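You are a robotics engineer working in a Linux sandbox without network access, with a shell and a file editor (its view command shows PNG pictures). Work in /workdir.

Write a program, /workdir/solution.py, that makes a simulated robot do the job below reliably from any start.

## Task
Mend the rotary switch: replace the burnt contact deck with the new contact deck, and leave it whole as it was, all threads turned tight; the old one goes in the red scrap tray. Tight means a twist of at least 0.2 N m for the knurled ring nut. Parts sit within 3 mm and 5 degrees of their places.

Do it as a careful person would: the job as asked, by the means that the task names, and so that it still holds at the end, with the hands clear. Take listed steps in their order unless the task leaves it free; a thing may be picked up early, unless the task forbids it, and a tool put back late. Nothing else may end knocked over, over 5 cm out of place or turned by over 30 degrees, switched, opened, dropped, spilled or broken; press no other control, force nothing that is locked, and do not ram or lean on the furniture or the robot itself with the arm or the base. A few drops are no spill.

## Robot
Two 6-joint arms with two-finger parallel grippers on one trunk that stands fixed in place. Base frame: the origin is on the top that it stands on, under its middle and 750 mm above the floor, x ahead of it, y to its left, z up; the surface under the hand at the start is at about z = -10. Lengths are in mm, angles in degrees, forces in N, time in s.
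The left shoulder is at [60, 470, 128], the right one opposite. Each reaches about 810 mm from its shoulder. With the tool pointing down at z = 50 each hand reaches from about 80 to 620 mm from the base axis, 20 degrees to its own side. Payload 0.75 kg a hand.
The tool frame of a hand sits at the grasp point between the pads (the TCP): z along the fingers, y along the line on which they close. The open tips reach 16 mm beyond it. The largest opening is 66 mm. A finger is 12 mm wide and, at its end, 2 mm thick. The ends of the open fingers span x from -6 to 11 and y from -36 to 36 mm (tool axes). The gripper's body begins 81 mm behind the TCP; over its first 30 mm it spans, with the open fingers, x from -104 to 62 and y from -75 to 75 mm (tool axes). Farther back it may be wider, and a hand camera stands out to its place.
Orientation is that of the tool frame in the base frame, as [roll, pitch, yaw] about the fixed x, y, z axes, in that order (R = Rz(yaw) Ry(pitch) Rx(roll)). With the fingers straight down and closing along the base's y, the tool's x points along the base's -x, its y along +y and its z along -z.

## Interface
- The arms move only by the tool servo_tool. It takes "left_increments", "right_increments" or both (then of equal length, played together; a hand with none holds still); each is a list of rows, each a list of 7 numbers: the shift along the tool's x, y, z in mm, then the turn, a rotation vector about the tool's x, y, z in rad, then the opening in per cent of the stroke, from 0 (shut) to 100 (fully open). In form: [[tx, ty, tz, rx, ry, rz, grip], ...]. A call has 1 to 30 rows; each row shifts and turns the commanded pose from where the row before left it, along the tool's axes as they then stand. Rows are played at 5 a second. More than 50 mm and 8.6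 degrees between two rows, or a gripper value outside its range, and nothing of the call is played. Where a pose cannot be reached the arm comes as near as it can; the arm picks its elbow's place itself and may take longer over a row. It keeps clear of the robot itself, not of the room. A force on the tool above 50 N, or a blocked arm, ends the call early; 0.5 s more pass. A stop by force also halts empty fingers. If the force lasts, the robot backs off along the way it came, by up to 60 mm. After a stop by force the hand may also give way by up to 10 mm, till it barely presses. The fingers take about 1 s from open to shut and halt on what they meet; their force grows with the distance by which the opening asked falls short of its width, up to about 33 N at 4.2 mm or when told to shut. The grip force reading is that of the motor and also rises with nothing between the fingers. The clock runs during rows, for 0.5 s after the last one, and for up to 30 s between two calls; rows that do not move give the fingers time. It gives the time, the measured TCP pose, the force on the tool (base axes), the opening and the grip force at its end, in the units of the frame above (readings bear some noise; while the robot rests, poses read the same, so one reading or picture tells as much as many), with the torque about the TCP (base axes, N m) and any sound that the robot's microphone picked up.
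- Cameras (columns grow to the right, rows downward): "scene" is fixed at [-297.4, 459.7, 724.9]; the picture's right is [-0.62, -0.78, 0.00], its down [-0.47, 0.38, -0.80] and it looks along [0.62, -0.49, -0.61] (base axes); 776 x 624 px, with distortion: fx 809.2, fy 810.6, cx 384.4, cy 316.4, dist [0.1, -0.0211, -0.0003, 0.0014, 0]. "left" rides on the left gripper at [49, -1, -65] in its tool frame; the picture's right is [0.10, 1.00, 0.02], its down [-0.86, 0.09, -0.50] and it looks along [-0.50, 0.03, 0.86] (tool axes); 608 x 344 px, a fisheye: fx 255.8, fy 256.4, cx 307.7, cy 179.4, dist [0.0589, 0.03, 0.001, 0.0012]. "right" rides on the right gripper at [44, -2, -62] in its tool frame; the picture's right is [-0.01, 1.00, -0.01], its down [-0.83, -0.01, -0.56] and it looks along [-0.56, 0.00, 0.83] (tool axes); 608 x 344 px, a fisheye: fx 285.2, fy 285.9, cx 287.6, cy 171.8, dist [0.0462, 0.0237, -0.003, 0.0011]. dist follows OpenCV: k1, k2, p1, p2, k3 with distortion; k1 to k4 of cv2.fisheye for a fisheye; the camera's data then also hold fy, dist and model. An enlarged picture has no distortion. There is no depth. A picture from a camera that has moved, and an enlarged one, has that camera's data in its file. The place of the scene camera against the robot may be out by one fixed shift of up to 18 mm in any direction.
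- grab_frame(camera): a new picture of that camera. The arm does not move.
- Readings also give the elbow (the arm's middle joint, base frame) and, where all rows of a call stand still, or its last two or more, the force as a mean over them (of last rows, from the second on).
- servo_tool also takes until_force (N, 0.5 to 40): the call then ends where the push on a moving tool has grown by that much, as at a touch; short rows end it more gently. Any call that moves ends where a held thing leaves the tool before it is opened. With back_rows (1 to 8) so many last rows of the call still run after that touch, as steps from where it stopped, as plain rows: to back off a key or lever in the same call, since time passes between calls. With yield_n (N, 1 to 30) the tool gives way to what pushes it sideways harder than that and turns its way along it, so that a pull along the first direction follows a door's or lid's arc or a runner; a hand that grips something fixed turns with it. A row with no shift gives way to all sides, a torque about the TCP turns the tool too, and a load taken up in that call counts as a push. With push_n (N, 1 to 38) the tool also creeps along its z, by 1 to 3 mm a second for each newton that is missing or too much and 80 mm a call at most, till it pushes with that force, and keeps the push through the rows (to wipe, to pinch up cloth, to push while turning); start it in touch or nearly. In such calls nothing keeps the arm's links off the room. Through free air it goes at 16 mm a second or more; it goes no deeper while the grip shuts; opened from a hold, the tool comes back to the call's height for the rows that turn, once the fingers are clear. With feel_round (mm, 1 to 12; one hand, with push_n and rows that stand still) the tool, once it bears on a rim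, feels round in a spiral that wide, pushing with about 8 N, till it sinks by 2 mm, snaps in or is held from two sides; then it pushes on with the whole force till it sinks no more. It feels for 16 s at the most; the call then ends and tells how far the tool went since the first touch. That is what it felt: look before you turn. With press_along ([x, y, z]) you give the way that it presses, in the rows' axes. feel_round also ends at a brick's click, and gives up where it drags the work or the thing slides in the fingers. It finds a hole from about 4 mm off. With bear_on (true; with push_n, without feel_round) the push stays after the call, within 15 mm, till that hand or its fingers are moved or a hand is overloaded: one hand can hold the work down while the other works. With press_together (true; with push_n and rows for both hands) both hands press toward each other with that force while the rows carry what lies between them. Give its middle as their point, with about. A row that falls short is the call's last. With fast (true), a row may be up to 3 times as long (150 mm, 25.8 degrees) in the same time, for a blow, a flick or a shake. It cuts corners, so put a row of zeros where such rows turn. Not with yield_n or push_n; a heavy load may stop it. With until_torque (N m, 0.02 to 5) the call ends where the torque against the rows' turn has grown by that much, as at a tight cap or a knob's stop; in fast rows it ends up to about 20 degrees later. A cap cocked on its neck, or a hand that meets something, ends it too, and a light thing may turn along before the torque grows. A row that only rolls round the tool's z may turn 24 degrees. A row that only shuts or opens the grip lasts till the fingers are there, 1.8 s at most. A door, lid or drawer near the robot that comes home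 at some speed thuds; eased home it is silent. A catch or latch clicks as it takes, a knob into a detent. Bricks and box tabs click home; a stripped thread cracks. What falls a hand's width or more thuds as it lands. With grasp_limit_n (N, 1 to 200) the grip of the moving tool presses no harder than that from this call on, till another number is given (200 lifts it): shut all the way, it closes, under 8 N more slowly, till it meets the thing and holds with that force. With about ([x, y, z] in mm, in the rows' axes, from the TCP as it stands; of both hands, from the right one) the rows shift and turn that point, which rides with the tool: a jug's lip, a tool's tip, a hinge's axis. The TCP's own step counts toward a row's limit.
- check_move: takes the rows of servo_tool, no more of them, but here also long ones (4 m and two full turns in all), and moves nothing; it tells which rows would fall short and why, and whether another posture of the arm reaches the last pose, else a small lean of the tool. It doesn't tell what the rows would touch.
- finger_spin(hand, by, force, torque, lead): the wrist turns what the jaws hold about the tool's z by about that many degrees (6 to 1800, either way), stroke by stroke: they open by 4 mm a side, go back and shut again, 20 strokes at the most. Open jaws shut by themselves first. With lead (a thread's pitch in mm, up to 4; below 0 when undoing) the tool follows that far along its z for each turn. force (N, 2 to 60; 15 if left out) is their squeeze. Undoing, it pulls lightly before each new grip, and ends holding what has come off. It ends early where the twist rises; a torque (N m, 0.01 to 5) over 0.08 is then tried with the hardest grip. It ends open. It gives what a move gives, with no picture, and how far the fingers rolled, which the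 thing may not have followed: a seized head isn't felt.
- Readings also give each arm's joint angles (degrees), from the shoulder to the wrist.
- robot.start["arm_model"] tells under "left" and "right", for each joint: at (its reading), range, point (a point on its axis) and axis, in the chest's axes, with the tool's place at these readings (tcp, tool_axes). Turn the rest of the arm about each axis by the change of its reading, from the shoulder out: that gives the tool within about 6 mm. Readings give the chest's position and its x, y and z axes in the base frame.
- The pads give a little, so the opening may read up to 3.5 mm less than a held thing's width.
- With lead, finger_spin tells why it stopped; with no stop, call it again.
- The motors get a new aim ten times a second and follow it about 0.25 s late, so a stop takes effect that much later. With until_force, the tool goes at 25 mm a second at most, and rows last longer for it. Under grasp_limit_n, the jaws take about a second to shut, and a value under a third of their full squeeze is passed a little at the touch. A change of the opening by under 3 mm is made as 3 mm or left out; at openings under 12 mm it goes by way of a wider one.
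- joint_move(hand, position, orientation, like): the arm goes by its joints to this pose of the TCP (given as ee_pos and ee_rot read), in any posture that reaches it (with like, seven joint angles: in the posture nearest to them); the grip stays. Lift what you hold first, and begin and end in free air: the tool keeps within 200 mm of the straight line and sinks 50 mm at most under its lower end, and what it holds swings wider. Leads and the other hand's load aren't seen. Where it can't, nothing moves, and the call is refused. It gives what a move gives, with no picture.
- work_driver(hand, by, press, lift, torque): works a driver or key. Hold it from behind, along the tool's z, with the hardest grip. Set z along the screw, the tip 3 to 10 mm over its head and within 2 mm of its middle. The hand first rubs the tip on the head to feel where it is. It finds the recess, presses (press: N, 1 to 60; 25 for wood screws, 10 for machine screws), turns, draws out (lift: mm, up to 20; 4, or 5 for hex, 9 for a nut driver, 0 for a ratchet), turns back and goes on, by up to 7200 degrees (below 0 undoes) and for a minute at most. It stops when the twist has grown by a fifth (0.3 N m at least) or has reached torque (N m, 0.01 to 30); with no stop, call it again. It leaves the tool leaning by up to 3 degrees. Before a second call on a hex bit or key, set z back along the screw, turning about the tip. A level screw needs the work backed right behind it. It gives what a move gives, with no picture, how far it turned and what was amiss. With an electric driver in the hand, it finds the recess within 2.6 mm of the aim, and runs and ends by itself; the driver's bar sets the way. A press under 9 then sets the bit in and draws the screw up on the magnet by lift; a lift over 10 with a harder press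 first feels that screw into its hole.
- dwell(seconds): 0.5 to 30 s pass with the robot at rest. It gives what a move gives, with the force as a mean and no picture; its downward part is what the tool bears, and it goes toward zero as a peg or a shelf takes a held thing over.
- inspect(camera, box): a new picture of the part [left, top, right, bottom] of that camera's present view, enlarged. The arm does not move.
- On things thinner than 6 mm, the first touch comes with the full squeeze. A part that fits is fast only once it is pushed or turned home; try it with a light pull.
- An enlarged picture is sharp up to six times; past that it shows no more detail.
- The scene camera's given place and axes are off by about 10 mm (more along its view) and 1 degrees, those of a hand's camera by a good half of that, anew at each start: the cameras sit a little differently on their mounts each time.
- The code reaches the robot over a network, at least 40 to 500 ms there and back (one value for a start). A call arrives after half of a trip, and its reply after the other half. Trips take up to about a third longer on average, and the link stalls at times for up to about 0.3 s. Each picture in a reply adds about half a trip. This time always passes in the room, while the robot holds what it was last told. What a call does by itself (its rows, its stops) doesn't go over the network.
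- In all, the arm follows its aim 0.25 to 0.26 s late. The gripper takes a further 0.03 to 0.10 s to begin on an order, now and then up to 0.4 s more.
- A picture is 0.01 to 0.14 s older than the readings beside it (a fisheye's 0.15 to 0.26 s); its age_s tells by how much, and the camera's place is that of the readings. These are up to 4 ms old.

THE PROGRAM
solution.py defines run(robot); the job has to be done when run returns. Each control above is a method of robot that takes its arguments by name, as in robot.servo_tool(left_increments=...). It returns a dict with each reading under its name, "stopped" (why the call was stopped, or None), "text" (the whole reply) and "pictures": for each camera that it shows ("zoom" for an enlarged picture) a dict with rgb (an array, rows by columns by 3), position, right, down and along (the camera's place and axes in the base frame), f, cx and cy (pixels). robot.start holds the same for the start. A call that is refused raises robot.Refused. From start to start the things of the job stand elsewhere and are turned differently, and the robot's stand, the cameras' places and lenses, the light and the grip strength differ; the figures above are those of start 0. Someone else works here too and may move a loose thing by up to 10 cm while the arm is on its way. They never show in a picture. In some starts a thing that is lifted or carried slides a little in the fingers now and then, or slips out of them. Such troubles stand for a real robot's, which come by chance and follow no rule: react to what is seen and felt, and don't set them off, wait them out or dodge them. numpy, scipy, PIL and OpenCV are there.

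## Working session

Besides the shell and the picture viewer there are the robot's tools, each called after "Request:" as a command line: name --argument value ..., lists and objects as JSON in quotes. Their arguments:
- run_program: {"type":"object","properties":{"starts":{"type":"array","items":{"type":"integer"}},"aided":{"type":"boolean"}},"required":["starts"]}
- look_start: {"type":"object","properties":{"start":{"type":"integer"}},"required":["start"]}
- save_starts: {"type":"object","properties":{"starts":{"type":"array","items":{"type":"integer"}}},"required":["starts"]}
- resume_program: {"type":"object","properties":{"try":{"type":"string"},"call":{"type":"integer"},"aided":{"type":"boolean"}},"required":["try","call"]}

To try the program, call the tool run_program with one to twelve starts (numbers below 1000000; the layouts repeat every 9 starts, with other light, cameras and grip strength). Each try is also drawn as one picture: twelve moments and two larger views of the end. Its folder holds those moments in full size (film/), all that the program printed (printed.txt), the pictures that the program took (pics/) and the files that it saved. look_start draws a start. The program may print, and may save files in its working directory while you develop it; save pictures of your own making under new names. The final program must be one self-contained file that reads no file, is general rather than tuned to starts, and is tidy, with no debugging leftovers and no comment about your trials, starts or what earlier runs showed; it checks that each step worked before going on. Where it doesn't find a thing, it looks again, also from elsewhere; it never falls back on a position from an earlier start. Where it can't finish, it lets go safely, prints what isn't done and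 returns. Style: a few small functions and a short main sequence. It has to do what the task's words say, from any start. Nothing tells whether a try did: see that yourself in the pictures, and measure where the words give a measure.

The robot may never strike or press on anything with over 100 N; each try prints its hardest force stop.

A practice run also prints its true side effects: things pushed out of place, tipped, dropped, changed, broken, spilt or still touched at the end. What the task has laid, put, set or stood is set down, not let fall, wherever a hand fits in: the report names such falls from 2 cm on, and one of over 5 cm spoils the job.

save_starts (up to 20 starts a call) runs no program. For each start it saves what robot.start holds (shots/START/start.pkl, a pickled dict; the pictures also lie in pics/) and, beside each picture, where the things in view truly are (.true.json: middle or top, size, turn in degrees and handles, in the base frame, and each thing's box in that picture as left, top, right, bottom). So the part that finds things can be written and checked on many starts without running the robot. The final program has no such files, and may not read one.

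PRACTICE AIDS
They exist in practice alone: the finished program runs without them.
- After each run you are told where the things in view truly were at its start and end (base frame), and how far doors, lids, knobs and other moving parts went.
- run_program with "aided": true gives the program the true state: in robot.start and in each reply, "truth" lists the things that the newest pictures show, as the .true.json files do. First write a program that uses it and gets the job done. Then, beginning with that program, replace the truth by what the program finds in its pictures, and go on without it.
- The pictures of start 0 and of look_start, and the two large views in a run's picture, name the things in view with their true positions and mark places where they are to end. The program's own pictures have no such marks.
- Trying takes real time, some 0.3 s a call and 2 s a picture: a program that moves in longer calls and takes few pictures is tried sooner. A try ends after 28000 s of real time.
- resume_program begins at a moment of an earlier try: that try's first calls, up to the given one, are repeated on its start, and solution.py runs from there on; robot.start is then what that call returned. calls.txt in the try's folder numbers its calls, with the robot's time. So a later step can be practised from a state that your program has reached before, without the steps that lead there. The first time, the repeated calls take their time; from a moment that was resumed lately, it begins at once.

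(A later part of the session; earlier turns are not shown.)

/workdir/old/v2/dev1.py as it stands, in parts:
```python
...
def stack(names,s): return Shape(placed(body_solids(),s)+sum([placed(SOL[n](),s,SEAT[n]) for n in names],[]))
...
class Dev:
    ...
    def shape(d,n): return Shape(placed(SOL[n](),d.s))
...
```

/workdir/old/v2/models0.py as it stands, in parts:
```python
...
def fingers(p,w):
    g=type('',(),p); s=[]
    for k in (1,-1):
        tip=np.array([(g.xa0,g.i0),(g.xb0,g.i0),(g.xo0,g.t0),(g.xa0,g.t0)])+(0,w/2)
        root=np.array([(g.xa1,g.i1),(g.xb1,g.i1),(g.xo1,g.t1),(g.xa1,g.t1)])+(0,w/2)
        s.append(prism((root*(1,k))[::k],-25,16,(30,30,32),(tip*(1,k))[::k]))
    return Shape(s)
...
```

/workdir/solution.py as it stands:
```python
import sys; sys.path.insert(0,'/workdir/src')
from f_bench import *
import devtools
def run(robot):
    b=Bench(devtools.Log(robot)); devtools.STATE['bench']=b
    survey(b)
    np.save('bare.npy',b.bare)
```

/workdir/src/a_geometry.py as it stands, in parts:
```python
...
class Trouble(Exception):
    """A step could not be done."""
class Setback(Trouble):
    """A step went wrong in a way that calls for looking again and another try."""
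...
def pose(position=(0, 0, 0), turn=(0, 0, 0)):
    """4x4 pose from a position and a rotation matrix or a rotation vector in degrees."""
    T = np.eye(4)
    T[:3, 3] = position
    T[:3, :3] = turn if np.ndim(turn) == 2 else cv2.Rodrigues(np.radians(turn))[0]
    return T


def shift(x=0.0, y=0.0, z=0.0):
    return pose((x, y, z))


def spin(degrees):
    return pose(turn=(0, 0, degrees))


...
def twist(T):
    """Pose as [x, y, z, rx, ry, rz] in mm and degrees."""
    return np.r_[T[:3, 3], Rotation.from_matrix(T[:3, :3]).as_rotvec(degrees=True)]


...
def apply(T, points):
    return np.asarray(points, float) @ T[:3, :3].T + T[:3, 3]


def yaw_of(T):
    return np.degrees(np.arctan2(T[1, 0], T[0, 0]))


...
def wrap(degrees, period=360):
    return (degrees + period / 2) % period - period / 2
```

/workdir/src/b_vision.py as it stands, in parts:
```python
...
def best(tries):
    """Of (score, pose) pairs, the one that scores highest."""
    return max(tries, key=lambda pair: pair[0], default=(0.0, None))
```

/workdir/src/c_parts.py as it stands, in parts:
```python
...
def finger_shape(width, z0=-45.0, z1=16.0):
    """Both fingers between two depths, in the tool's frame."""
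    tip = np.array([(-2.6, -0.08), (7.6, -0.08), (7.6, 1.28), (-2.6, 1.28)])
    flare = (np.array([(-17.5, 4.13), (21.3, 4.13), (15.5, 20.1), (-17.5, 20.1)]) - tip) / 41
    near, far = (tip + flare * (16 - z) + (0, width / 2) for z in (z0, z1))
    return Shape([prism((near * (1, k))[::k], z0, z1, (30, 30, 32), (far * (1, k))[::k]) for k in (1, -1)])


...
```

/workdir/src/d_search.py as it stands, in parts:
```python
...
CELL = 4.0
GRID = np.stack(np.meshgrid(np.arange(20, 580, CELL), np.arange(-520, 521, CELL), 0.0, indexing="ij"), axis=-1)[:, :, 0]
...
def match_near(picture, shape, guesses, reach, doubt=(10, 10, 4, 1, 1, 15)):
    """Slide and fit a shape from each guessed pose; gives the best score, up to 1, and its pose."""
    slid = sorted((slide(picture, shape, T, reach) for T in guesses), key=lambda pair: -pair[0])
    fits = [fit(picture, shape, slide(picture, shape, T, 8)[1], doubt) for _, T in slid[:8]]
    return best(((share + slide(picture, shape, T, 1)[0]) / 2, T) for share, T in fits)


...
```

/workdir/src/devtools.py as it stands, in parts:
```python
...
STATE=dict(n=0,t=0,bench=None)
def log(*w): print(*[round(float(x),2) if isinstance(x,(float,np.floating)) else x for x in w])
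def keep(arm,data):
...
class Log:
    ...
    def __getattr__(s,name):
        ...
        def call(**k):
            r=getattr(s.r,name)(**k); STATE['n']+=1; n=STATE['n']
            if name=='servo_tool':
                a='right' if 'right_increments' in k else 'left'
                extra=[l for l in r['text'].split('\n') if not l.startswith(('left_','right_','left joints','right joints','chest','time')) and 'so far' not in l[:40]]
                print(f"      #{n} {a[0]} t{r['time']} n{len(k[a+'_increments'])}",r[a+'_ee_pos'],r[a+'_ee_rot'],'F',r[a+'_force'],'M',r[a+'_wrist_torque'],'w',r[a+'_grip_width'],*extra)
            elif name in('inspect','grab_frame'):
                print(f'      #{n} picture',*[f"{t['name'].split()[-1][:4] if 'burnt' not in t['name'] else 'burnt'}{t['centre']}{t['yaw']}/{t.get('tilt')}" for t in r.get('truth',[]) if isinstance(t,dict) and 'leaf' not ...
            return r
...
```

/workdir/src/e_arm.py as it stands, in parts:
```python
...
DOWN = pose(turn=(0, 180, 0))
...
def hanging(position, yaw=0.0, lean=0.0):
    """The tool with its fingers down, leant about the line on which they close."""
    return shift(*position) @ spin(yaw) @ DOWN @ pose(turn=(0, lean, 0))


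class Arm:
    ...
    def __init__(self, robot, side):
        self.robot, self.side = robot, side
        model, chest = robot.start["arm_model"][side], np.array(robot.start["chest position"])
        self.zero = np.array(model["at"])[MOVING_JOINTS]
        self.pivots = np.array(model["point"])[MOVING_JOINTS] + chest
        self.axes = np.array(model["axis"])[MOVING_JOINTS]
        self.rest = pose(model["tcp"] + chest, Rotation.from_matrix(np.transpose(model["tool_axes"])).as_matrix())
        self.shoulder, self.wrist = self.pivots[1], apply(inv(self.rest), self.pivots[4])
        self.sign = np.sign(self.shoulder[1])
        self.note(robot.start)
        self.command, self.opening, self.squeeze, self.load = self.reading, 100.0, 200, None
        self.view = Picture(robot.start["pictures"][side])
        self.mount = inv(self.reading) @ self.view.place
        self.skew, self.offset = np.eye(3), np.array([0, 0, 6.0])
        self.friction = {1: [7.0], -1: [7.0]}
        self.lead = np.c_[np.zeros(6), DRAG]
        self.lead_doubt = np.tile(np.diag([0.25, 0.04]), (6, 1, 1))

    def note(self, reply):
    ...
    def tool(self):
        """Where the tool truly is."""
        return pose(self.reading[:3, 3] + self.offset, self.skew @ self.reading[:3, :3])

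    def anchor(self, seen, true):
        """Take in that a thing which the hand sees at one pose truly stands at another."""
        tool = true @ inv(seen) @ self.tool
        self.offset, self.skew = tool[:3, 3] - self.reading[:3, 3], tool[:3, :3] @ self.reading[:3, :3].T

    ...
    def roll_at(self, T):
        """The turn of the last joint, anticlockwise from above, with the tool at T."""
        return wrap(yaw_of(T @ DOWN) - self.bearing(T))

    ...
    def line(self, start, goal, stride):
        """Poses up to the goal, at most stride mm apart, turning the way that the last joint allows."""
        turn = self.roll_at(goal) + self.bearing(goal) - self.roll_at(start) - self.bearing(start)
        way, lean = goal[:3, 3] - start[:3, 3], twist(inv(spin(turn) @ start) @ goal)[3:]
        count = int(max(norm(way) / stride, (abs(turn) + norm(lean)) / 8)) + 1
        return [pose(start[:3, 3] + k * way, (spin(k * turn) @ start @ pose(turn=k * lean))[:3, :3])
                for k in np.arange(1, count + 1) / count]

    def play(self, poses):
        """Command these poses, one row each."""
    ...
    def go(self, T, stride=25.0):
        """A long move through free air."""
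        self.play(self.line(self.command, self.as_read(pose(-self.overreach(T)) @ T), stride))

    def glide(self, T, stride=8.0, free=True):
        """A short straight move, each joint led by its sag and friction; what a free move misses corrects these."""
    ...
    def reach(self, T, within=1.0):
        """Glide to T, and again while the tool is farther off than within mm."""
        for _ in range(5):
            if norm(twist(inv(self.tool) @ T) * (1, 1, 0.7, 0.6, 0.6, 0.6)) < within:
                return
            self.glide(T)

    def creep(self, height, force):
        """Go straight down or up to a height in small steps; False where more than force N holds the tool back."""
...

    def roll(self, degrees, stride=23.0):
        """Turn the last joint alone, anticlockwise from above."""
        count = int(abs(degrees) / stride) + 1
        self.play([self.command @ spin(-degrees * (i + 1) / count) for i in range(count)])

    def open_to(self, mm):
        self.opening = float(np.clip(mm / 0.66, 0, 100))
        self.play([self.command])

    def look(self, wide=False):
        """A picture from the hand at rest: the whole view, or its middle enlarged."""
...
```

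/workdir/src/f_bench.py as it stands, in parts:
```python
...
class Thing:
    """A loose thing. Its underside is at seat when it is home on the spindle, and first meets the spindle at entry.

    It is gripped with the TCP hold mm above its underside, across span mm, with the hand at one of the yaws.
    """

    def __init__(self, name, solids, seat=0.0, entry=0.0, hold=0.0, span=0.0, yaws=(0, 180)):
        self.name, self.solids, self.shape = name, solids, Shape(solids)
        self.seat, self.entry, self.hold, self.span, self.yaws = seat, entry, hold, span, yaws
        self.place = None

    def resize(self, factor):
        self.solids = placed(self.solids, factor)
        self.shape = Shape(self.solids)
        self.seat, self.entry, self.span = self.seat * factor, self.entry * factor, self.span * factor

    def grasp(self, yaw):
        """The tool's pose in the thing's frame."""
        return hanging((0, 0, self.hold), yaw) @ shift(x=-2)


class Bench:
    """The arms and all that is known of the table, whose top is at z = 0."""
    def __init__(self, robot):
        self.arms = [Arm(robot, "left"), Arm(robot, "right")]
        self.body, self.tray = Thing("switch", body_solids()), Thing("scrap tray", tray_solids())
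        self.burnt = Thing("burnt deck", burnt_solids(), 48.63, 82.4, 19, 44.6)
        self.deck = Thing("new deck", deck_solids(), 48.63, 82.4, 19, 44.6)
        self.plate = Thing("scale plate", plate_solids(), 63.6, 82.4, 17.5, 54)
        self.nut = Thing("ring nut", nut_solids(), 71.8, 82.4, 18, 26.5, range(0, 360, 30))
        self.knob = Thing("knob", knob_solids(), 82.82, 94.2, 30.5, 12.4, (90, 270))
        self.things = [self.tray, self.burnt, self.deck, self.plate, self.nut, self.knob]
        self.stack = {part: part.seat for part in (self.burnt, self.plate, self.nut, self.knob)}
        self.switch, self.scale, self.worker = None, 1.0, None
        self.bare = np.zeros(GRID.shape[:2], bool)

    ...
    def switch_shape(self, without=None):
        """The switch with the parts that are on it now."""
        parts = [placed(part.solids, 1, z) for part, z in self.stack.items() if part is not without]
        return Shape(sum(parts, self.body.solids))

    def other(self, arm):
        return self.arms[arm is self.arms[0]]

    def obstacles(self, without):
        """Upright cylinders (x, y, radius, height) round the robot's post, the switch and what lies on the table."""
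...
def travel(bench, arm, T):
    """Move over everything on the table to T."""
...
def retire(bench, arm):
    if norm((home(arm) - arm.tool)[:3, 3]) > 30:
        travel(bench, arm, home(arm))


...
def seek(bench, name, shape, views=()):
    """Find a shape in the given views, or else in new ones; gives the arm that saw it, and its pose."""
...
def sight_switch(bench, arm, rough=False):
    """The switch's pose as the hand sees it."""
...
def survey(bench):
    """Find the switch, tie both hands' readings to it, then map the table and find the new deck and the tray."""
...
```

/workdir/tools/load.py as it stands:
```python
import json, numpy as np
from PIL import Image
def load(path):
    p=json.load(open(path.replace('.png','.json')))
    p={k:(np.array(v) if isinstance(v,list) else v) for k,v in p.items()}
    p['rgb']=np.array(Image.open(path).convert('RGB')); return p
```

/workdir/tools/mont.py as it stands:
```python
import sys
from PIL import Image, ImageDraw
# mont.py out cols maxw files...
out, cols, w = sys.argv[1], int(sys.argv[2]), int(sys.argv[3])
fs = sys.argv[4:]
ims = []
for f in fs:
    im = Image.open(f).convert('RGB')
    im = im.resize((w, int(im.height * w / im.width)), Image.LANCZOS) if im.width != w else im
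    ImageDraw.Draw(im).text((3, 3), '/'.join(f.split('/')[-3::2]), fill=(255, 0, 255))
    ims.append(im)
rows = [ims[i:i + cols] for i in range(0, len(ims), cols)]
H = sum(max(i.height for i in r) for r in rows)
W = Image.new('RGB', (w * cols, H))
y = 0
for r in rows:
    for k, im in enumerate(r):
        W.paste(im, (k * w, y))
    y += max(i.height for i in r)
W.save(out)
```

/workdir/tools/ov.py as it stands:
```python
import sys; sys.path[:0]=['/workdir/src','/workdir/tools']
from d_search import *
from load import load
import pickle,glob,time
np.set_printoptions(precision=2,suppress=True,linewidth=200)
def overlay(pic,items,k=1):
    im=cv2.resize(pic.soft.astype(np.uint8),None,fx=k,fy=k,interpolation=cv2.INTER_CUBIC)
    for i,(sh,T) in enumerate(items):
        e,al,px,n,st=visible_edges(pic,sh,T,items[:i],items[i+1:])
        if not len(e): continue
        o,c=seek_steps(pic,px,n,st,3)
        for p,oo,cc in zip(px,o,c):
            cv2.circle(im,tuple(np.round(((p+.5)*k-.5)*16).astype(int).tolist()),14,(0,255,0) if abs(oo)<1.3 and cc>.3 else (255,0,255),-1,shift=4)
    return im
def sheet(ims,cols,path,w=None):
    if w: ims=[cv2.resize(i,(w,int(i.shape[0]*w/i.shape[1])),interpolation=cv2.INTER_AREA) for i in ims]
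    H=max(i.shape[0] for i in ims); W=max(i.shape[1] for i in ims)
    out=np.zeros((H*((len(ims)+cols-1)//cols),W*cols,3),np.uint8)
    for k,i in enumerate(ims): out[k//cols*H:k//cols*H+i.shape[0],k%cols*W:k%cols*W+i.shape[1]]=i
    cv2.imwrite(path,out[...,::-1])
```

Request:
run_program --starts '[9,13,15]' --aided true

```text
start 9: the program crashed; ended at 3 s after 3 calls; force stops 0; side effects: none; picture: runs/018_start9/film.png
truly, at the start (base frame, mm): new contact deck middle [193.0, -26.0, -2.0], turned -24.0 degrees; scale plate middle [300.0, 106.0, 60.0], turned -82.0 degrees; knurled ring nut middle [300.0, 106.0, 71.0], turned -3.0 degrees; pointer knob middle [301.0, 106.0, 90.0], turned -82.0 degrees; burnt contact deck middle [300.0, 106.0, 48.0], turned -82.0 degrees; red scrap tray top [287.0, -186.0, -6.0], turned -86.0 degrees; switch leaflet middle [494.0, 223.0, 114.0], turned -85.0 degrees; red scrap tray middle [287.0, -186.0, 1.0], turned -86.0 degrees
truly, at the end (base frame, mm): new contact deck middle [193.0, -26.0, -2.0], turned -24.0 degrees; scale plate middle [300.0, 106.0, 60.0], turned -82.0 degrees; knurled ring nut middle [300.0, 106.0, 71.0], turned -3.0 degrees; pointer knob middle [301.0, 106.0, 90.0], turned -82.0 degrees; burnt contact deck middle [300.0, 106.0, 48.0], turned -82.0 degrees; red scrap tray top [287.0, -186.0, -6.0], turned -86.0 degrees; red scrap tray middle [287.0, -186.0, 1.0], turned -86.0 degrees; switch leaflet middle [494.0, 223.0, 114.0], turned -85.0 degrees
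      #1 l t1.8 n6 [249.9, 265.8, 206.0] [179.7, -0.5, 160.2] F [8.9, -11.6, 5.3] M [0.17, 0.31, 0.02] w 66.0
Traceback (most recent call last):
  File "solution.py", line 6, in run
    survey(b)
    ~~~~~~^^^
  File "/workdir/src/f_bench.py", line 166, in survey
    arm.calibrate()
    ~~~~~~~~~~~~~^^
  File "/workdir/src/e_arm.py", line 177, in calibrate
    self.view = self.look(wide=True)
                ~~~~~~~~~^^^^^^^^^^^
  File "/workdir/src/e_arm.py", line 167, in look
    data = self.robot.grab_frame(camera=self.side)["pictures"][self.side]
           ~~~~~~~~~~~~~~~~~~~~~^^^^^^^^^^^^^^^^^^
  File "/workdir/src/devtools.py", line 21, in call
    print(f'      #{n} picture',*[f"{t['name'].split()[-1][:4] if 'burnt' not in t['name'] else 'burnt'}{t['centre']}{t['yaw']}/{t.get('tilt')}" for t in r.get('truth',[]) if isinstance(t,dict) and 'leaf' not in t['name']])
                                                                                                         ~^^^^^^^^^^
KeyError: 'centre'

start 13: the program crashed; ended at 3 s after 3 calls; force stops 0; side effects: none; picture: runs/018_start13/film.png
truly, at the start (base frame, mm): new contact deck middle [176.0, -25.0, 2.0], turned -53.0 degrees; scale plate middle [240.0, 93.0, 66.0], turned -76.0 degrees; knurled ring nut middle [240.0, 93.0, 77.0], turned 163.0 degrees; pointer knob middle [240.0, 94.0, 97.0], turned -76.0 degrees; burnt contact deck middle [240.0, 93.0, 54.0], turned -76.0 degrees; red scrap tray top [369.0, -160.0, -2.0], turned -91.0 degrees; switch leaflet middle [440.0, 226.0, 132.0], turned -71.0 degrees; red scrap tray middle [369.0, -160.0, 5.0], turned -91.0 degrees
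truly, at the end (base frame, mm): new contact deck middle [176.0, -25.0, 2.0], turned -53.0 degrees; scale plate middle [240.0, 93.0, 66.0], turned -76.0 degrees; knurled ring nut middle [240.0, 93.0, 77.0], turned 163.0 degrees; pointer knob middle [240.0, 94.0, 97.0], turned -76.0 degrees; burnt contact deck middle [240.0, 93.0, 54.0], turned -76.0 degrees; red scrap tray top [369.0, -160.0, -2.0], turned -91.0 degrees; switch leaflet middle [440.0, 226.0, 132.0], turned -71.0 degrees; red scrap tray middle [369.0, -160.0, 5.0], turned -91.0 degrees
      #1 l t1.8 n6 [251.8, 267.6, 208.0] [179.8, -0.6, 160.2] F [8.0, -10.1, 5.6] M [0.28, 0.15, 0.03] w 66.0
Traceback (most recent call last):
  File "solution.py", line 6, in run
    survey(b)
    ~~~~~~^^^
  File "/workdir/src/f_bench.py", line 166, in survey
    arm.calibrate()
    ~~~~~~~~~~~~~^^
  File "/workdir/src/e_arm.py", line 177, in calibrate
    self.view = self.look(wide=True)
                ~~~~~~~~~^^^^^^^^^^^
  File "/workdir/src/e_arm.py", line 167, in look
    data = self.robot.grab_frame(camera=self.side)["pictures"][self.side]
           ~~~~~~~~~~~~~~~~~~~~~^^^^^^^^^^^^^^^^^^
  File "/workdir/src/devtools.py", line 21, in call
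    print(f'      #{n} picture',*[f"{t['name'].split()[-1][:4] if 'burnt' not in t['name'] else 'burnt'}{t['centre']}{t['yaw']}/{t.get('tilt')}" for t in r.get('truth',[]) if isinstance(t,dict) and 'leaf' not in t['name']])
                                                                                                         ~^^^^^^^^^^
KeyError: 'centre'

start 15: the program crashed; ended at 4 s after 3 calls; force stops 0; side effects: none; picture: runs/018_start15/film.png
truly, at the start (base frame, mm): new contact deck middle [200.0, -138.0, 4.0], turned -80.0 degrees; scale plate middle [310.0, 11.0, 64.0], turned -101.0 degrees; knurled ring nut middle [310.0, 11.0, 73.0], turned 38.0 degrees; pointer knob middle [311.0, 11.0, 93.0], turned -101.0 degrees; burnt contact deck middle [310.0, 11.0, 52.0], turned -101.0 degrees; red scrap tray top [435.0, -273.0, 0.0], turned -128.0 degrees; red scrap tray middle [435.0, -273.0, 8.0], turned -128.0 degrees; switch leaflet middle [477.0, 76.0, 134.0], turned -100.0 degrees
truly, at the end (base frame, mm): new contact deck middle [200.0, -138.0, 4.0], turned -80.0 degrees; scale plate middle [310.0, 11.0, 64.0], turned -101.0 degrees; knurled ring nut middle [310.0, 11.0, 73.0], turned 38.0 degrees; pointer knob middle [311.0, 11.0, 93.0], turned -101.0 degrees; burnt contact deck middle [310.0, 11.0, 52.0], turned -101.0 degrees; red scrap tray top [435.0, -273.0, 0.0], turned -128.0 degrees; red scrap tray middle [435.0, -273.0, 8.0], turned -128.0 degrees; switch leaflet middle [477.0, 76.0, 134.0], turned -100.0 degrees
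      #1 l t2.4 n9 [250.9, 268.8, 207.3] [180.0, -0.6, 160.0] F [8.9, -9.6, 4.8] M [0.3, 0.2, 0.02] w 65.9
Traceback (most recent call last):
  File "solution.py", line 6, in run
    survey(b)
    ~~~~~~^^^
  File "/workdir/src/f_bench.py", line 166, in survey
    arm.calibrate()
    ~~~~~~~~~~~~~^^
  File "/workdir/src/e_arm.py", line 177, in calibrate
    self.view = self.look(wide=True)
                ~~~~~~~~~^^^^^^^^^^^
  File "/workdir/src/e_arm.py", line 167, in look
    data = self.robot.grab_frame(camera=self.side)["pictures"][self.side]
           ~~~~~~~~~~~~~~~~~~~~~^^^^^^^^^^^^^^^^^^
  File "/workdir/src/devtools.py", line 21, in call
    print(f'      #{n} picture',*[f"{t['name'].split()[-1][:4] if 'burnt' not in t['name'] else 'burnt'}{t['centre']}{t['yaw']}/{t.get('tilt')}" for t in r.get('truth',[]) if isinstance(t,dict) and 'leaf' not in t['name']])
                                                                                                         ~^^^^^^^^^^
KeyError: 'centre'
```

```bash
cd /workdir && python - <<'E'
p='src/devtools.py'; s=open(p).read()
s=s.replace("and 'leaf' not in t['name']]","and 'centre' in t and 'leaf' not in t['name']]")
s=s.replace("def log(*w): print(*[round(float(x),2) if isinstance(x,(float,np.floating)) else x for x in w])","""import os
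OUT=open('log.txt','a',buffering=1) if os.path.exists('solution.py') and os.getcwd()!='/workdir' else None
def log(*w): print(*[round(float(x),2) if isinstance(x,(float,np.floating)) else x for x in w],file=OUT)""")
s=s.replace('''print(f"      #''','''log(f"      #''').replace("print(f'      #","log(f'      #")
open(p,'w').write(s)
E
```

```text
(no output)
```

Request:
run_program --starts '[9,13,15]' --aided true

```text
start 9: the program ran to its end; ended at 111 s after 93 calls; force stops 0; side effects: none; picture: runs/019_start9/film.png
truly, at the start (base frame, mm): new contact deck middle [193.0, -26.0, -2.0], turned -24.0 degrees; scale plate middle [300.0, 106.0, 60.0], turned -82.0 degrees; knurled ring nut middle [300.0, 106.0, 71.0], turned -3.0 degrees; pointer knob middle [301.0, 106.0, 90.0], turned -82.0 degrees; burnt contact deck middle [300.0, 106.0, 48.0], turned -82.0 degrees; red scrap tray top [287.0, -186.0, -6.0], turned -86.0 degrees; switch leaflet middle [494.0, 223.0, 114.0], turned -85.0 degrees; red scrap tray middle [287.0, -186.0, 1.0], turned -86.0 degrees
truly, at the end (base frame, mm): new contact deck middle [193.0, -26.0, -2.0], turned -24.0 degrees; scale plate middle [300.0, 106.0, 60.0], turned -82.0 degrees; knurled ring nut middle [300.0, 106.0, 71.0], turned -3.0 degrees; pointer knob middle [301.0, 106.0, 90.0], turned -82.0 degrees; burnt contact deck middle [300.0, 106.0, 48.0], turned -82.0 degrees; red scrap tray top [287.0, -186.0, -6.0], turned -86.0 degrees; red scrap tray middle [287.0, -186.0, 1.0], turned -86.0 degrees; switch leaflet middle [494.0, 223.0, 114.0], turned -85.0 degrees

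start 13: the program ran to its end; ended at 111 s after 93 calls; force stops 0; side effects: none; picture: runs/019_start13/film.png
truly, at the start (base frame, mm): new contact deck middle [176.0, -25.0, 2.0], turned -53.0 degrees; scale plate middle [240.0, 93.0, 66.0], turned -76.0 degrees; knurled ring nut middle [240.0, 93.0, 77.0], turned 163.0 degrees; pointer knob middle [240.0, 94.0, 97.0], turned -76.0 degrees; burnt contact deck middle [240.0, 93.0, 54.0], turned -76.0 degrees; red scrap tray top [369.0, -160.0, -2.0], turned -91.0 degrees; switch leaflet middle [440.0, 226.0, 132.0], turned -71.0 degrees; red scrap tray middle [369.0, -160.0, 5.0], turned -91.0 degrees
truly, at the end (base frame, mm): new contact deck middle [176.0, -25.0, 2.0], turned -53.0 degrees; scale plate middle [240.0, 93.0, 66.0], turned -76.0 degrees; knurled ring nut middle [240.0, 93.0, 77.0], turned 163.0 degrees; pointer knob middle [240.0, 94.0, 97.0], turned -76.0 degrees; burnt contact deck middle [240.0, 93.0, 54.0], turned -76.0 degrees; red scrap tray top [369.0, -160.0, -2.0], turned -91.0 degrees; switch leaflet middle [440.0, 226.0, 132.0], turned -71.0 degrees; red scrap tray middle [369.0, -160.0, 5.0], turned -91.0 degrees

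start 15: the program ran to its end; ended at 115 s after 93 calls; force stops 0; side effects: none; picture: runs/019_start15/film.png
truly, at the start (base frame, mm): new contact deck middle [200.0, -138.0, 4.0], turned -80.0 degrees; scale plate middle [310.0, 11.0, 64.0], turned -101.0 degrees; knurled ring nut middle [310.0, 11.0, 73.0], turned 38.0 degrees; pointer knob middle [311.0, 11.0, 93.0], turned -101.0 degrees; burnt contact deck middle [310.0, 11.0, 52.0], turned -101.0 degrees; red scrap tray top [435.0, -273.0, 0.0], turned -128.0 degrees; red scrap tray middle [435.0, -273.0, 8.0], turned -128.0 degrees; switch leaflet middle [477.0, 76.0, 134.0], turned -100.0 degrees
truly, at the end (base frame, mm): new contact deck middle [200.0, -138.0, 4.0], turned -80.0 degrees; scale plate middle [310.0, 11.0, 64.0], turned -101.0 degrees; knurled ring nut middle [310.0, 11.0, 73.0], turned 38.0 degrees; pointer knob middle [311.0, 11.0, 93.0], turned -101.0 degrees; burnt contact deck middle [310.0, 11.0, 52.0], turned -101.0 degrees; red scrap tray top [435.0, -273.0, 0.0], turned -128.0 degrees; red scrap tray middle [435.0, -273.0, 8.0], turned -128.0 degrees; switch leaflet middle [477.0, 76.0, 134.0], turned -100.0 degrees
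```

```bash
cd /workdir && for r in runs/019*; do echo $r; grep -v '^     ' $r/log.txt; done; python tools/mont.py /tmp/m.png 6 320 runs/019_start15/pics/0[0-9][1-9]*.png runs/019_start15/pics/0[1-9]0*.png
```

```text
runs/019_start13
mount 0.98 [ 0.78 -2.95 -6.03]
mount 0.97 [-5.25 -6.98  6.27]
seek switch 0.0 None None
seek switch 0.75 left [239.38  88.18   8.59   0.3    0.8  -72.01]
  switch 0.91 [ -3.6  -11.61   1.27  -2.97  -1.76  -1.1 ]
  switch 0.84 [ 0.24  2.64 -0.65  0.06 -0.04  0.31]
  switch 0.81 [ 2.27 -0.48 -0.09  0.17 -0.14  0.1 ]
  switch 0.88 [ 0.17 -2.2   0.26 -0.06  0.02  0.22]
  switch 0.87 [-2.36  1.31  0.01 -0.03  0.14  0.29]
  switch 0.9 [ 0.2   0.38 -0.11 -0.02 -0.01  0.24]
measure 1.06 -3.03 [0.53 0.32 0.15 0.42 0.15]
  switch 0.9 [-0.17  1.87 -7.43  0.   -0.    0.  ]
  switch 0.8 [-2.08 11.88 -1.39  3.97 -1.67  5.4 ]
seek new deck 0.8 right [172.7  -43.81  -2.41  -0.28  -0.   -51.47]
seek scrap tray 0.76 left [ 369.22 -164.76   -0.5    -0.11   -0.14  -91.7 ]
worker left [237.87  94.4    0.     0.     0.   -76.15] [array([-0.48,  0.17,  1.71,  1.84, -2.82, -3.29]), array([-2.87, -5.86,  7.62,  0.67,  4.26, -5.4 ])]
runs/019_start15
mount 1.0 [ 1.31 -3.38  0.06]
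mount 0.75 [1.24 1.02 1.97]
seek switch 0.0 None None
seek switch 0.92 right [ 335.45   25.28   -0.66   -0.08    0.39 -106.25]
  switch 0.81 [ 26.55 -27.11  -5.37  -2.25  -1.95   7.07]
  switch 0.77 [ 2.09  1.09  1.67  0.01 -0.1   0.7 ]
  switch 0.73 [-2.3  -0.5   1.53  0.01 -0.03 -0.16]
  switch 0.77 [-3.67 -0.86  1.62 -0.37  0.05  0.27]
  switch 0.79 [ 0.39  2.02  1.37 -0.22  0.08  0.9 ]
  switch 0.86 [-0.3   0.03  1.43 -0.17 -0.06  0.52]
measure 0.98 -1.78 [0.61 0.99 0.79 0.42 0.19]
  switch 0.86 [ 0.06 -2.33 10.51 -0.01  0.01 -0.  ]
  switch 0.88 [-4.14 -0.43  8.08 -0.73  0.89 -4.63]
seek new deck 0.82 right [ 199.11 -136.6     0.04    0.03    0.02  -79.56]
seek scrap tray 0.76 right [ 428.38 -273.3     1.51    0.6     0.07 -128.42]
worker right [ 309.34   11.54    0.     -0.     -0.   -100.97] [array([-0.39, -0.33,  1.1 ,  1.37, -2.84, -2.3 ]), array([-1.1 , -0.25, -0.32, -1.23, -0.81,  4.63])]
runs/019_start9
mount 0.95 [-5.84 -1.47  6.1 ]
mount 0.95 [-5.19 -5.37  4.67]
seek switch 0.0 None None
seek switch 0.92 right [292.51 108.21  -0.28   0.04  -0.13 -81.87]
  switch 0.89 [ 1.6  12.99 -6.55  0.61  0.44 -0.94]
  switch 0.76 [-0.56 -0.55  0.11  0.16  0.17 -0.16]
  switch 0.77 [-0.46  0.24  0.54  0.2   0.01 -0.02]
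  switch 0.76 [-0.32  0.25  0.51 -0.06 -0.01 -0.03]
  switch 0.75 [-0.13 -0.54  0.17 -0.1   0.08 -0.14]
  switch 0.82 [-0.49 -0.13  0.45  0.26  0.06 -0.13]
measure 1.03 0.56 [0.06 0.17 0.14 0.07 0.14]
  switch 0.83 [ 0.   -0.16  0.75 -0.01  0.    0.  ]
  switch 0.79 [-2.92 -6.08 -2.52 -0.37  0.47  1.16]
seek new deck 0.85 right [197.92 -23.55   0.29   0.14   0.06 -23.41]
seek scrap tray 0.75 right [ 291.19 -184.49    2.88    0.18   -0.29   93.33]
worker left [303.19 106.91   0.     0.     0.   -82.25] [array([ 0.89, -0.21, 11.47, -0.61,  0.79,  0.68]), array([ 3.24, -0.28,  9.06, -0.37, -0.31, -1.16])]
```

View /tmp/m.png

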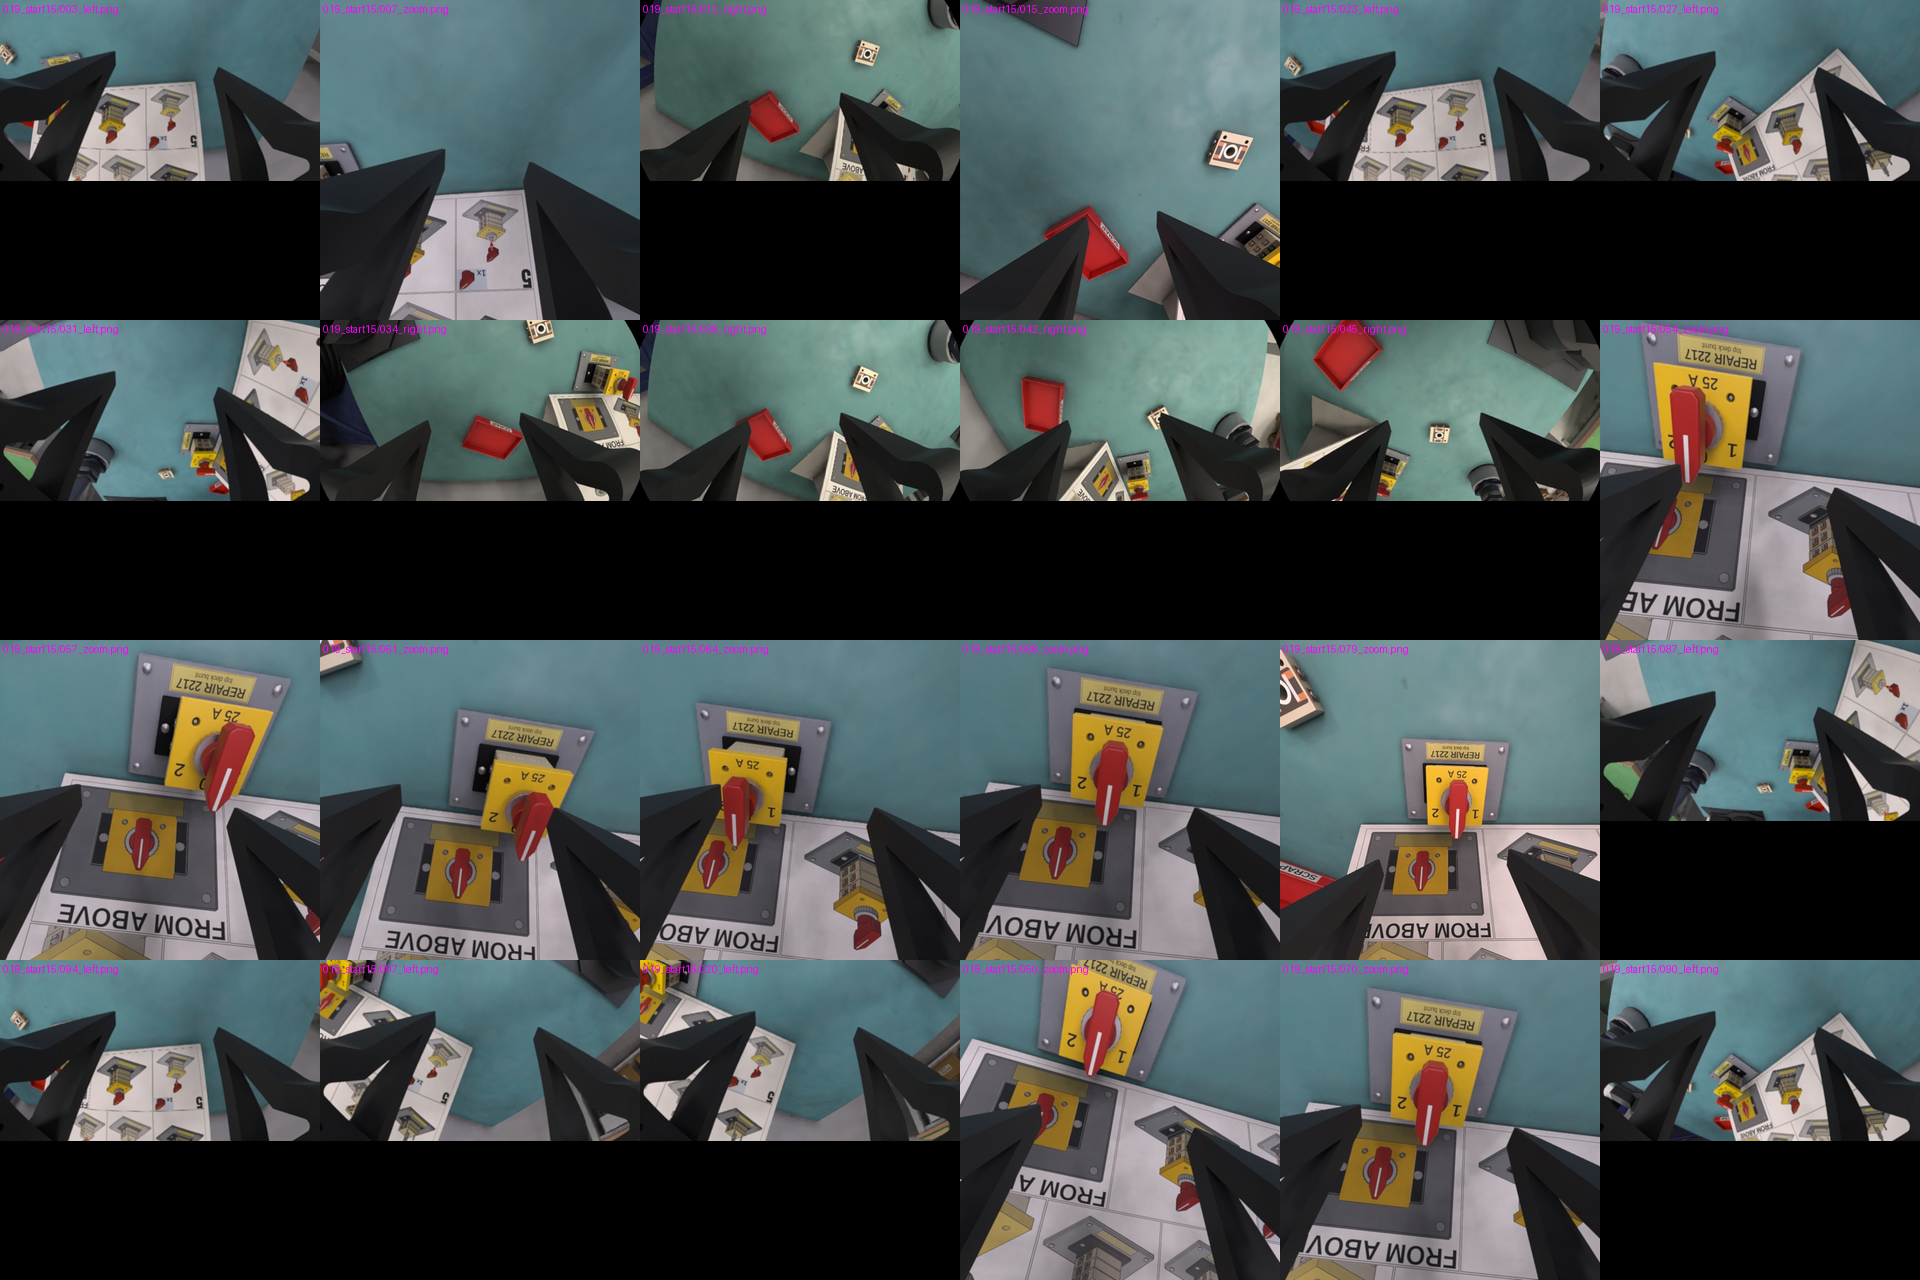

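```bash
cd /workdir && python - <<'E'
p='src/f_bench.py'; s=open(p).read()
s=s.replace('''    def __init__(self, name, solids, seat=0.0, entry=0.0, hold=0.0, span=0.0, yaws=(0, 180)):''','''    def __init__(self, name, solids, seat=0.0, entry=0.0, hold=0.0, span=0.0, yaws=(0, 180), alike=(0,)):''')
s=s.replace('''        self.place = None

    def resize''','''        self.alike, self.place = alike, None

    def resize''')
s=s.replace("18, 26.5, range(0, 360, 30))","18, 26.5, (90,), range(0, 360, 30))")
s=s.replace('''with the hand at one of the yaws.
''','''with the hand at one of the yaws.
    Turned by one of the angles in alike, it is as before.
''')
open(p,'w').write(s)
p='src/e_arm.py'; s=open(p).read()
s=s.replace('''    def open_to(self, mm):
        self.opening = float(np.clip(mm / 0.66, 0, 100))
''','''    def open_to(self, mm, squeeze=200):
        self.opening, self.squeeze = float(np.clip(mm / 0.66, 0, 100)), squeeze
''')
s=s.replace('''    def roll(self''','''    def rise(self, mm):
        self.play(self.line(self.command, shift(z=mm) @ self.command, 6))

    def roll(self''')
s=s.replace('''        self.command, self.opening, self.squeeze, self.load = self.reading, 100.0, 200, None
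''','''        self.command, self.opening, self.squeeze = self.reading, 100.0, 200
        self.load, self.grip = None, None
''')
open(p,'w').write(s)
E
cat > src/g_job.py <<'E'
from f_bench import *


# ---------------------------------------------------------------- picking up and putting down

def plan_grasp(bench, arm, part):
    """The best grasp of a part for this arm: its strain, the turn of a part that is alike all round, the hand's yaw."""
    def strain(turn, yaw):
        at_switch = abs(arm.roll_at(bench.switch @ part.grasp(yaw)))
        return bench.strain(arm, part.place @ spin(turn) @ part.grasp(yaw), part) + max(0, at_switch - 168) + at_switch / 400

    return min((strain(turn, yaw), turn, yaw) for turn in part.alike for yaw in part.yaws)


def look_at(bench, arm, part):
    """Look from close by where a part lies."""
    if part in bench.stack:
        return arm.anchor(sight_switch(bench, arm), bench.switch)
    score, T = match_near(arm.look(), part.shape, [part.place @ spin(yaw) for yaw in range(0, 360, 30)], 40)
    log('  look_at', part.name, score, twist(inv(part.place) @ T))
    if part is bench.nut:
        T = T @ spin(yaw_of(part.place) - yaw_of(T))
    part.place = T if score > 0.55 else None
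    if part.place is None:
        raise Setback(f"the {part.name} is not where it was")


def check_hold(bench, arm):
    """Look how the held part lies between the fingers."""
    part, picture = arm.load, arm.look()
    picture.fingers = [(finger_shape(arm.width, -45, apply(arm.grip, part.shape.corners)[:, 2].min()), arm.tool)]
    axes = np.abs(arm.grip[:3, :3].T)
    doubt = np.r_[axes @ (3, 1, 3), axes @ ((0.7, 1, 0.01) if part is bench.nut else (1, 2, 1.5))]
    below = [(bench.switch_shape(), bench.switch)]
    guesses = [arm.tool @ shift(x, 0, z) @ arm.grip for x in (0, -3, 3) for z in (0, -2, 3)]
    share, T = best(fit(picture, part.shape, T, doubt, below) for T in guesses)
    log('  held', part.name, share, 'moved', twist(inv(arm.tool @ arm.grip) @ T), 'in tool', (inv(arm.tool) @ T)[:3, 3], 'w', arm.width)
    if share > 0.35:
        arm.grip = inv(arm.tool) @ T


def pick(bench, arm, part):
    """Grip a part, on the table or on the spindle, and lift it clear."""
    retire(bench, bench.other(arm))
    _, turn, yaw = plan_grasp(bench, arm, part)
    part.place, grasp = part.place @ spin(turn), part.grasp(yaw)
    log('pick', arm.side, part.name, yaw, twist(part.place))
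    arm.open_to(part.span + 28)
    travel(bench, arm, shift(z=45) @ part.place @ grasp)
    for _ in range(4):
        look_at(bench, arm, part)
        if bench.strain(arm, part.place @ grasp, part) > plan_grasp(bench, arm, part)[0] + 1:
            raise Setback(f"the {part.name} calls for another grasp")
        if norm(twist(inv(arm.tool) @ shift(z=20) @ part.place @ grasp)) < 5:
            break
        travel(bench, arm, shift(z=20) @ part.place @ grasp)
    else:
        raise Setback(f"the hand doesn't get over the {part.name}")
    arm.reach(shift(z=16) @ part.place @ grasp, 1.5)
    arm.reach(part.place @ grasp, 1.2)
    arm.open_to(0)
    log('  gripped', arm.width, part.span, twist(inv(arm.tool) @ part.place @ grasp))
    if abs(arm.width - part.span + 1) > 3.5:
        arm.open_to(part.span + 28)
        raise Setback(f"the fingers missed the {part.name}")
    x, _, z = (inv(arm.tool) @ part.place @ grasp)[:3, 3]
    arm.load, arm.grip = part, shift(x, 0, z) @ inv(grasp)
    if part in bench.stack:
        draw_off(bench, arm, part)
    else:
        arm.glide(shift(z=25) @ arm.tool)
    part.place = None
    check_hold(bench, arm)


def draw_off(bench, arm, part):
    """Pull the gripped part straight up until it is off the spindle."""
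    if not arm.creep(arm.tool[2, 3] + 8, 32 if part is bench.knob else 15):
        arm.glide(arm.tool, free=False)
        let_go(arm)
        raise Setback(f"the {part.name} doesn't come off")
    arm.rise(bench.knob.entry - bench.stack.pop(part))


def let_go(arm):
    """Open the fingers and take them up and away."""
    part, arm.load = arm.load, None
    part.place = arm.tool @ arm.grip
    arm.open_to(part.span + 14)
    arm.glide(shift(z=35) @ arm.tool, free=False)


def put_down(bench, arm, T):
    """Lower the held part at T until it touches, and let go."""
    log('put_down', arm.side, arm.load.name, twist(T))
    travel(bench, arm, shift(z=26) @ T @ inv(arm.grip))
    check_hold(bench, arm)
    arm.glide(shift(z=16) @ T @ inv(arm.grip))
    arm.creep((T @ inv(arm.grip))[2, 3] - 12, 4)
    log('  touched at', twist(inv(T) @ arm.tool @ arm.grip))
    if (arm.tool @ arm.grip - T)[2, 3] > 11:
        bench.bare &= norm(GRID - T[:3, 3], axis=-1) > 30
        raise Setback(f"something lies under the {arm.load.name}")
    let_go(arm)


def free_spot(bench, part, arms):
    """A pose on the bare table, well clear of other things, where these arms can handle the part."""
    free = cv2.morphologyEx(bench.bare.astype(np.uint8), cv2.MORPH_CLOSE, np.ones((3, 3)))
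    for x, y, radius, _ in bench.obstacles(part):
        free &= norm(GRID - (x, y, 0), axis=-1) > radius
    merit = np.minimum(cv2.distanceTransform(free, cv2.DIST_L2, 5) * CELL, 72)
    merit -= 0.03 * norm(GRID - bench.switch[:3, 3], axis=-1) + np.maximum(0, 150 - GRID[..., 0])
    for arm in arms:
        stretch = norm((GRID - arm.shoulder)[..., :2], axis=-1)
        merit -= np.interp(stretch, (0, 290, 380, 530, 1000), (600, 0, 0, 10, 950))
    spot = pose(GRID.reshape(-1, 3)[np.argmax(merit)])
    return min((spot @ spin(yaw) for yaw in range(0, 360, 10)), key=lambda T: handling(bench, part, T, arms))


def handling(bench, part, T, arms):
    """The strain of putting the part at T with the arm that holds it, and of taking it there with the others."""
    return sum(bench.strain(arm, T @ inv(arm.grip), part) + abs(wrap(yaw_of(T) - yaw_of(arm.tool @ arm.grip))) / 150
               if arm.load else min(bench.strain(arm, T @ part.grasp(yaw), part) for yaw in part.yaws) for arm in arms)


def bring_near(bench, arm, part):
    """See that the arm holds the part or can take it; the other arm passes it across the table if need be."""
    helper = bench.other(arm)
    if arm.load:
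        return
    if not helper.load:
        if part.place is None:
            _, part.place = seek(bench, part.name, part.shape)
        if plan_grasp(bench, arm, part)[0] < max(3, plan_grasp(bench, helper, part)[0]):
            return
        pick(bench, helper, part)
    put_down(bench, helper, free_spot(bench, part, bench.arms))


# ---------------------------------------------------------------- work on the spindle

def view_switch(bench, yaw):
    """Bring the empty hand over the switch and tie its readings to it for this yaw."""
    arm = bench.worker
    retire(bench, bench.other(arm))
    travel(bench, arm, bench.switch @ hanging((0, 0, 128 * bench.scale + 10 * (bench.knob in bench.stack)), yaw))
    arm.open_to(66)
    arm.anchor(sight_switch(bench, arm), bench.switch)


def seat_error(bench, part):
    """How far a part on the spindle is seen to be from its seat."""
    picture, rest = bench.worker.look(), bench.switch_shape(without=part)
    share, T = best(fit(picture, part.shape, bench.switch @ shift(z=z), (1, 1, 4, 1, 1, 2), [(rest, bench.switch)])
                    for z in np.arange(part.seat, bench.knob.entry + 2, 3))
    _, switch = fit(picture, rest, bench.switch, (3, 3, 3, 1, 1, 1), above=[(part.shape, T)])
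    error = twist(inv(switch @ shift(z=part.seat)) @ T)
    log('  seat', part.name, share, error, twist(inv(bench.switch) @ switch))
    return error


def lower_onto(bench, arm, depth, force):
    """Feel the held part down the spindle to this depth, trying round about the axis where it meets a rim."""
    part = arm.load
    travel(bench, arm, bench.switch @ shift(z=bench.knob.entry + 14) @ inv(arm.grip))
    for attempt in range(14):
        aside = spin(137.5 * attempt)[:2, 0] * 0.8 * np.sqrt(attempt)
        for height in sorted({bench.knob.entry if attempt == 0 else part.entry, part.entry})[::-1]:
            check_hold(bench, arm)
            arm.reach(bench.switch @ shift(*aside, height + 4) @ inv(arm.grip), 0.8)
        log('  try', attempt, aside, twist(inv(bench.switch) @ arm.tool @ arm.grip))
        arm.creep(depth + inv(arm.grip)[2, 3] - 6, force)
        log('  down', twist(inv(bench.switch) @ arm.tool @ arm.grip), depth, arm.force)
        if (arm.tool @ arm.grip)[2, 3] < depth + 3:
            return
        arm.glide(shift(z=part.entry + 9 - (arm.tool @ arm.grip)[2, 3]) @ arm.tool, free=False)
    arm.rise(25)
    put_down(bench, arm, free_spot(bench, part, [arm]))
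    raise Setback(f"the {part.name} doesn't go onto the spindle")


def turn_nut(bench, degrees, squeeze=200):
    """One stroke of the wrist with the nut in the fingers, anticlockwise from above; leaves it gripped."""
    arm = bench.worker
    arm.open_to(bench.nut.span + 14)
    arm.roll(-degrees / 2 - arm.roll_at(arm.command))
    arm.reach(hanging(apply(bench.switch, (0, 0, bench.nut.seat + 20)), yaw_of(arm.tool @ DOWN)), 1.2)
    arm.open_to(0, squeeze)
    if abs(arm.width - bench.nut.span + 1) > 4:
        raise Setback("the fingers missed the ring nut")
    arm.roll(degrees)
    log('  stroke', arm.torque[2], arm.width, (inv(bench.switch) @ arm.tool)[:3, 3])


# ---------------------------------------------------------------- the steps of the job

def take_off(bench, part):
    arm = bench.worker
    if part is bench.nut and part in bench.stack:
        view_switch(bench, 90)
        for _ in range(7):
            turn_nut(bench, 310)
        arm.open_to(part.span + 14)
        bench.stack[part] = part.seat + 4.4 * bench.scale
    if part in bench.stack:
        part.place = bench.switch @ shift(z=bench.stack[part])
        pick(bench, arm, part)
    if arm.load:
        put_down(bench, arm, free_spot(bench, part, [arm]))


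def discard(bench, part):
    tray = bench.tray
    arm = min(bench.arms, key=lambda arm: norm(tray.place[:3, 3] - arm.shoulder))
    if part in bench.stack:
        part.place = bench.switch @ shift(z=bench.stack[part])
    bring_near(bench, arm, part)
    if not arm.load:
        pick(bench, arm, part)
    turn = min(range(0, 360, 90), key=lambda yaw: handling(bench, part, tray.place @ shift(z=40) @ spin(yaw), [arm]))
    travel(bench, arm, tray.place @ shift(z=130) @ spin(turn) @ inv(arm.grip) @ shift(x=-25))
    picture = arm.look()
    picture.fingers.append((part.shape, arm.tool @ arm.grip))
    score, T = match_near(picture, tray.shape, [tray.place @ spin(yaw) for yaw in range(0, 180, 20)], 40)
    log('tray', score, twist(inv(tray.place) @ T))
    tray.place = shift(*T[:2, 3]) @ spin(yaw_of(tray.place) + wrap(yaw_of(T) - yaw_of(tray.place), 180))
    put_down(bench, arm, tray.place @ shift(z=4) @ spin(turn))


def put_on(bench, part):
    arm = bench.worker
    bring_near(bench, arm, part)
    if not arm.load:
        view_switch(bench, plan_grasp(bench, arm, part)[2])
        pick(bench, arm, part)
    depth = part.seat + 4.4 * bench.scale * (part is bench.nut)
    lower_onto(bench, arm, depth + 5 * (part is bench.knob), 6)
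    if part is bench.knob:
        arm.creep(0, 32)
        log('  pushed', twist(inv(bench.switch) @ arm.tool @ arm.grip), depth, arm.force)
        check_hold(bench, arm)
        arm.glide(arm.tool, free=False)
    let_go(arm)
    bench.stack[part] = depth
    arm.open_to(66)
    seat_error(bench, part)


def tighten(bench, nut):
    arm = bench.worker
    view_switch(bench, 90)
    for _ in range(7):
        turn_nut(bench, -310, 10)
    turn_nut(bench, -1)
    for i in range(16):
        arm.roll(-1 if i < 6 else -3)
        log('  tighten', twist(inv(arm.reading) @ arm.command)[5], arm.torque[2], arm.width)
    arm.open_to(nut.span + 14)
    bench.stack[nut] = nut.seat
    view_switch(bench, 90)
    seat_error(bench, nut)


def persist(bench, step, part):
    """Do a step; after a setback, get the hands clear and take it up again from how things then stand."""
    for _ in range(4):
        try:
            log('STEP', step.__name__, part.name)
            return step(bench, part)
        except Setback as setback:
            log('SETBACK', setback)
            reason = setback
            for arm in bench.arms:
                arm.note(arm.robot.dwell(seconds=1))
                if arm.load and arm.width < arm.load.span - 6:
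                    log('LOST', arm.load.name)
                    arm.load.place, arm.load = None, None
    raise Trouble(reason)


def run(robot):
    import devtools; robot = devtools.Log(robot)  # DEV
    bench = Bench(robot)
    devtools.STATE['bench'] = bench  # DEV
    steps = [(take_off, bench.knob), (take_off, bench.nut), (take_off, bench.plate), (discard, bench.burnt),
             (put_on, bench.deck), (put_on, bench.plate), (put_on, bench.nut), (tighten, bench.nut), (put_on, bench.knob)]
    try:
        survey(bench)
        for step, part in steps:
            persist(bench, step, part)
    except Trouble as trouble:
        print("Not done:", trouble)
    for arm in bench.arms:
        retire(bench, arm)
E
cat > solution.py <<'E'
import sys; sys.path.insert(0,'/workdir/src')
from g_job import run
E
```

```text
(no output)
```

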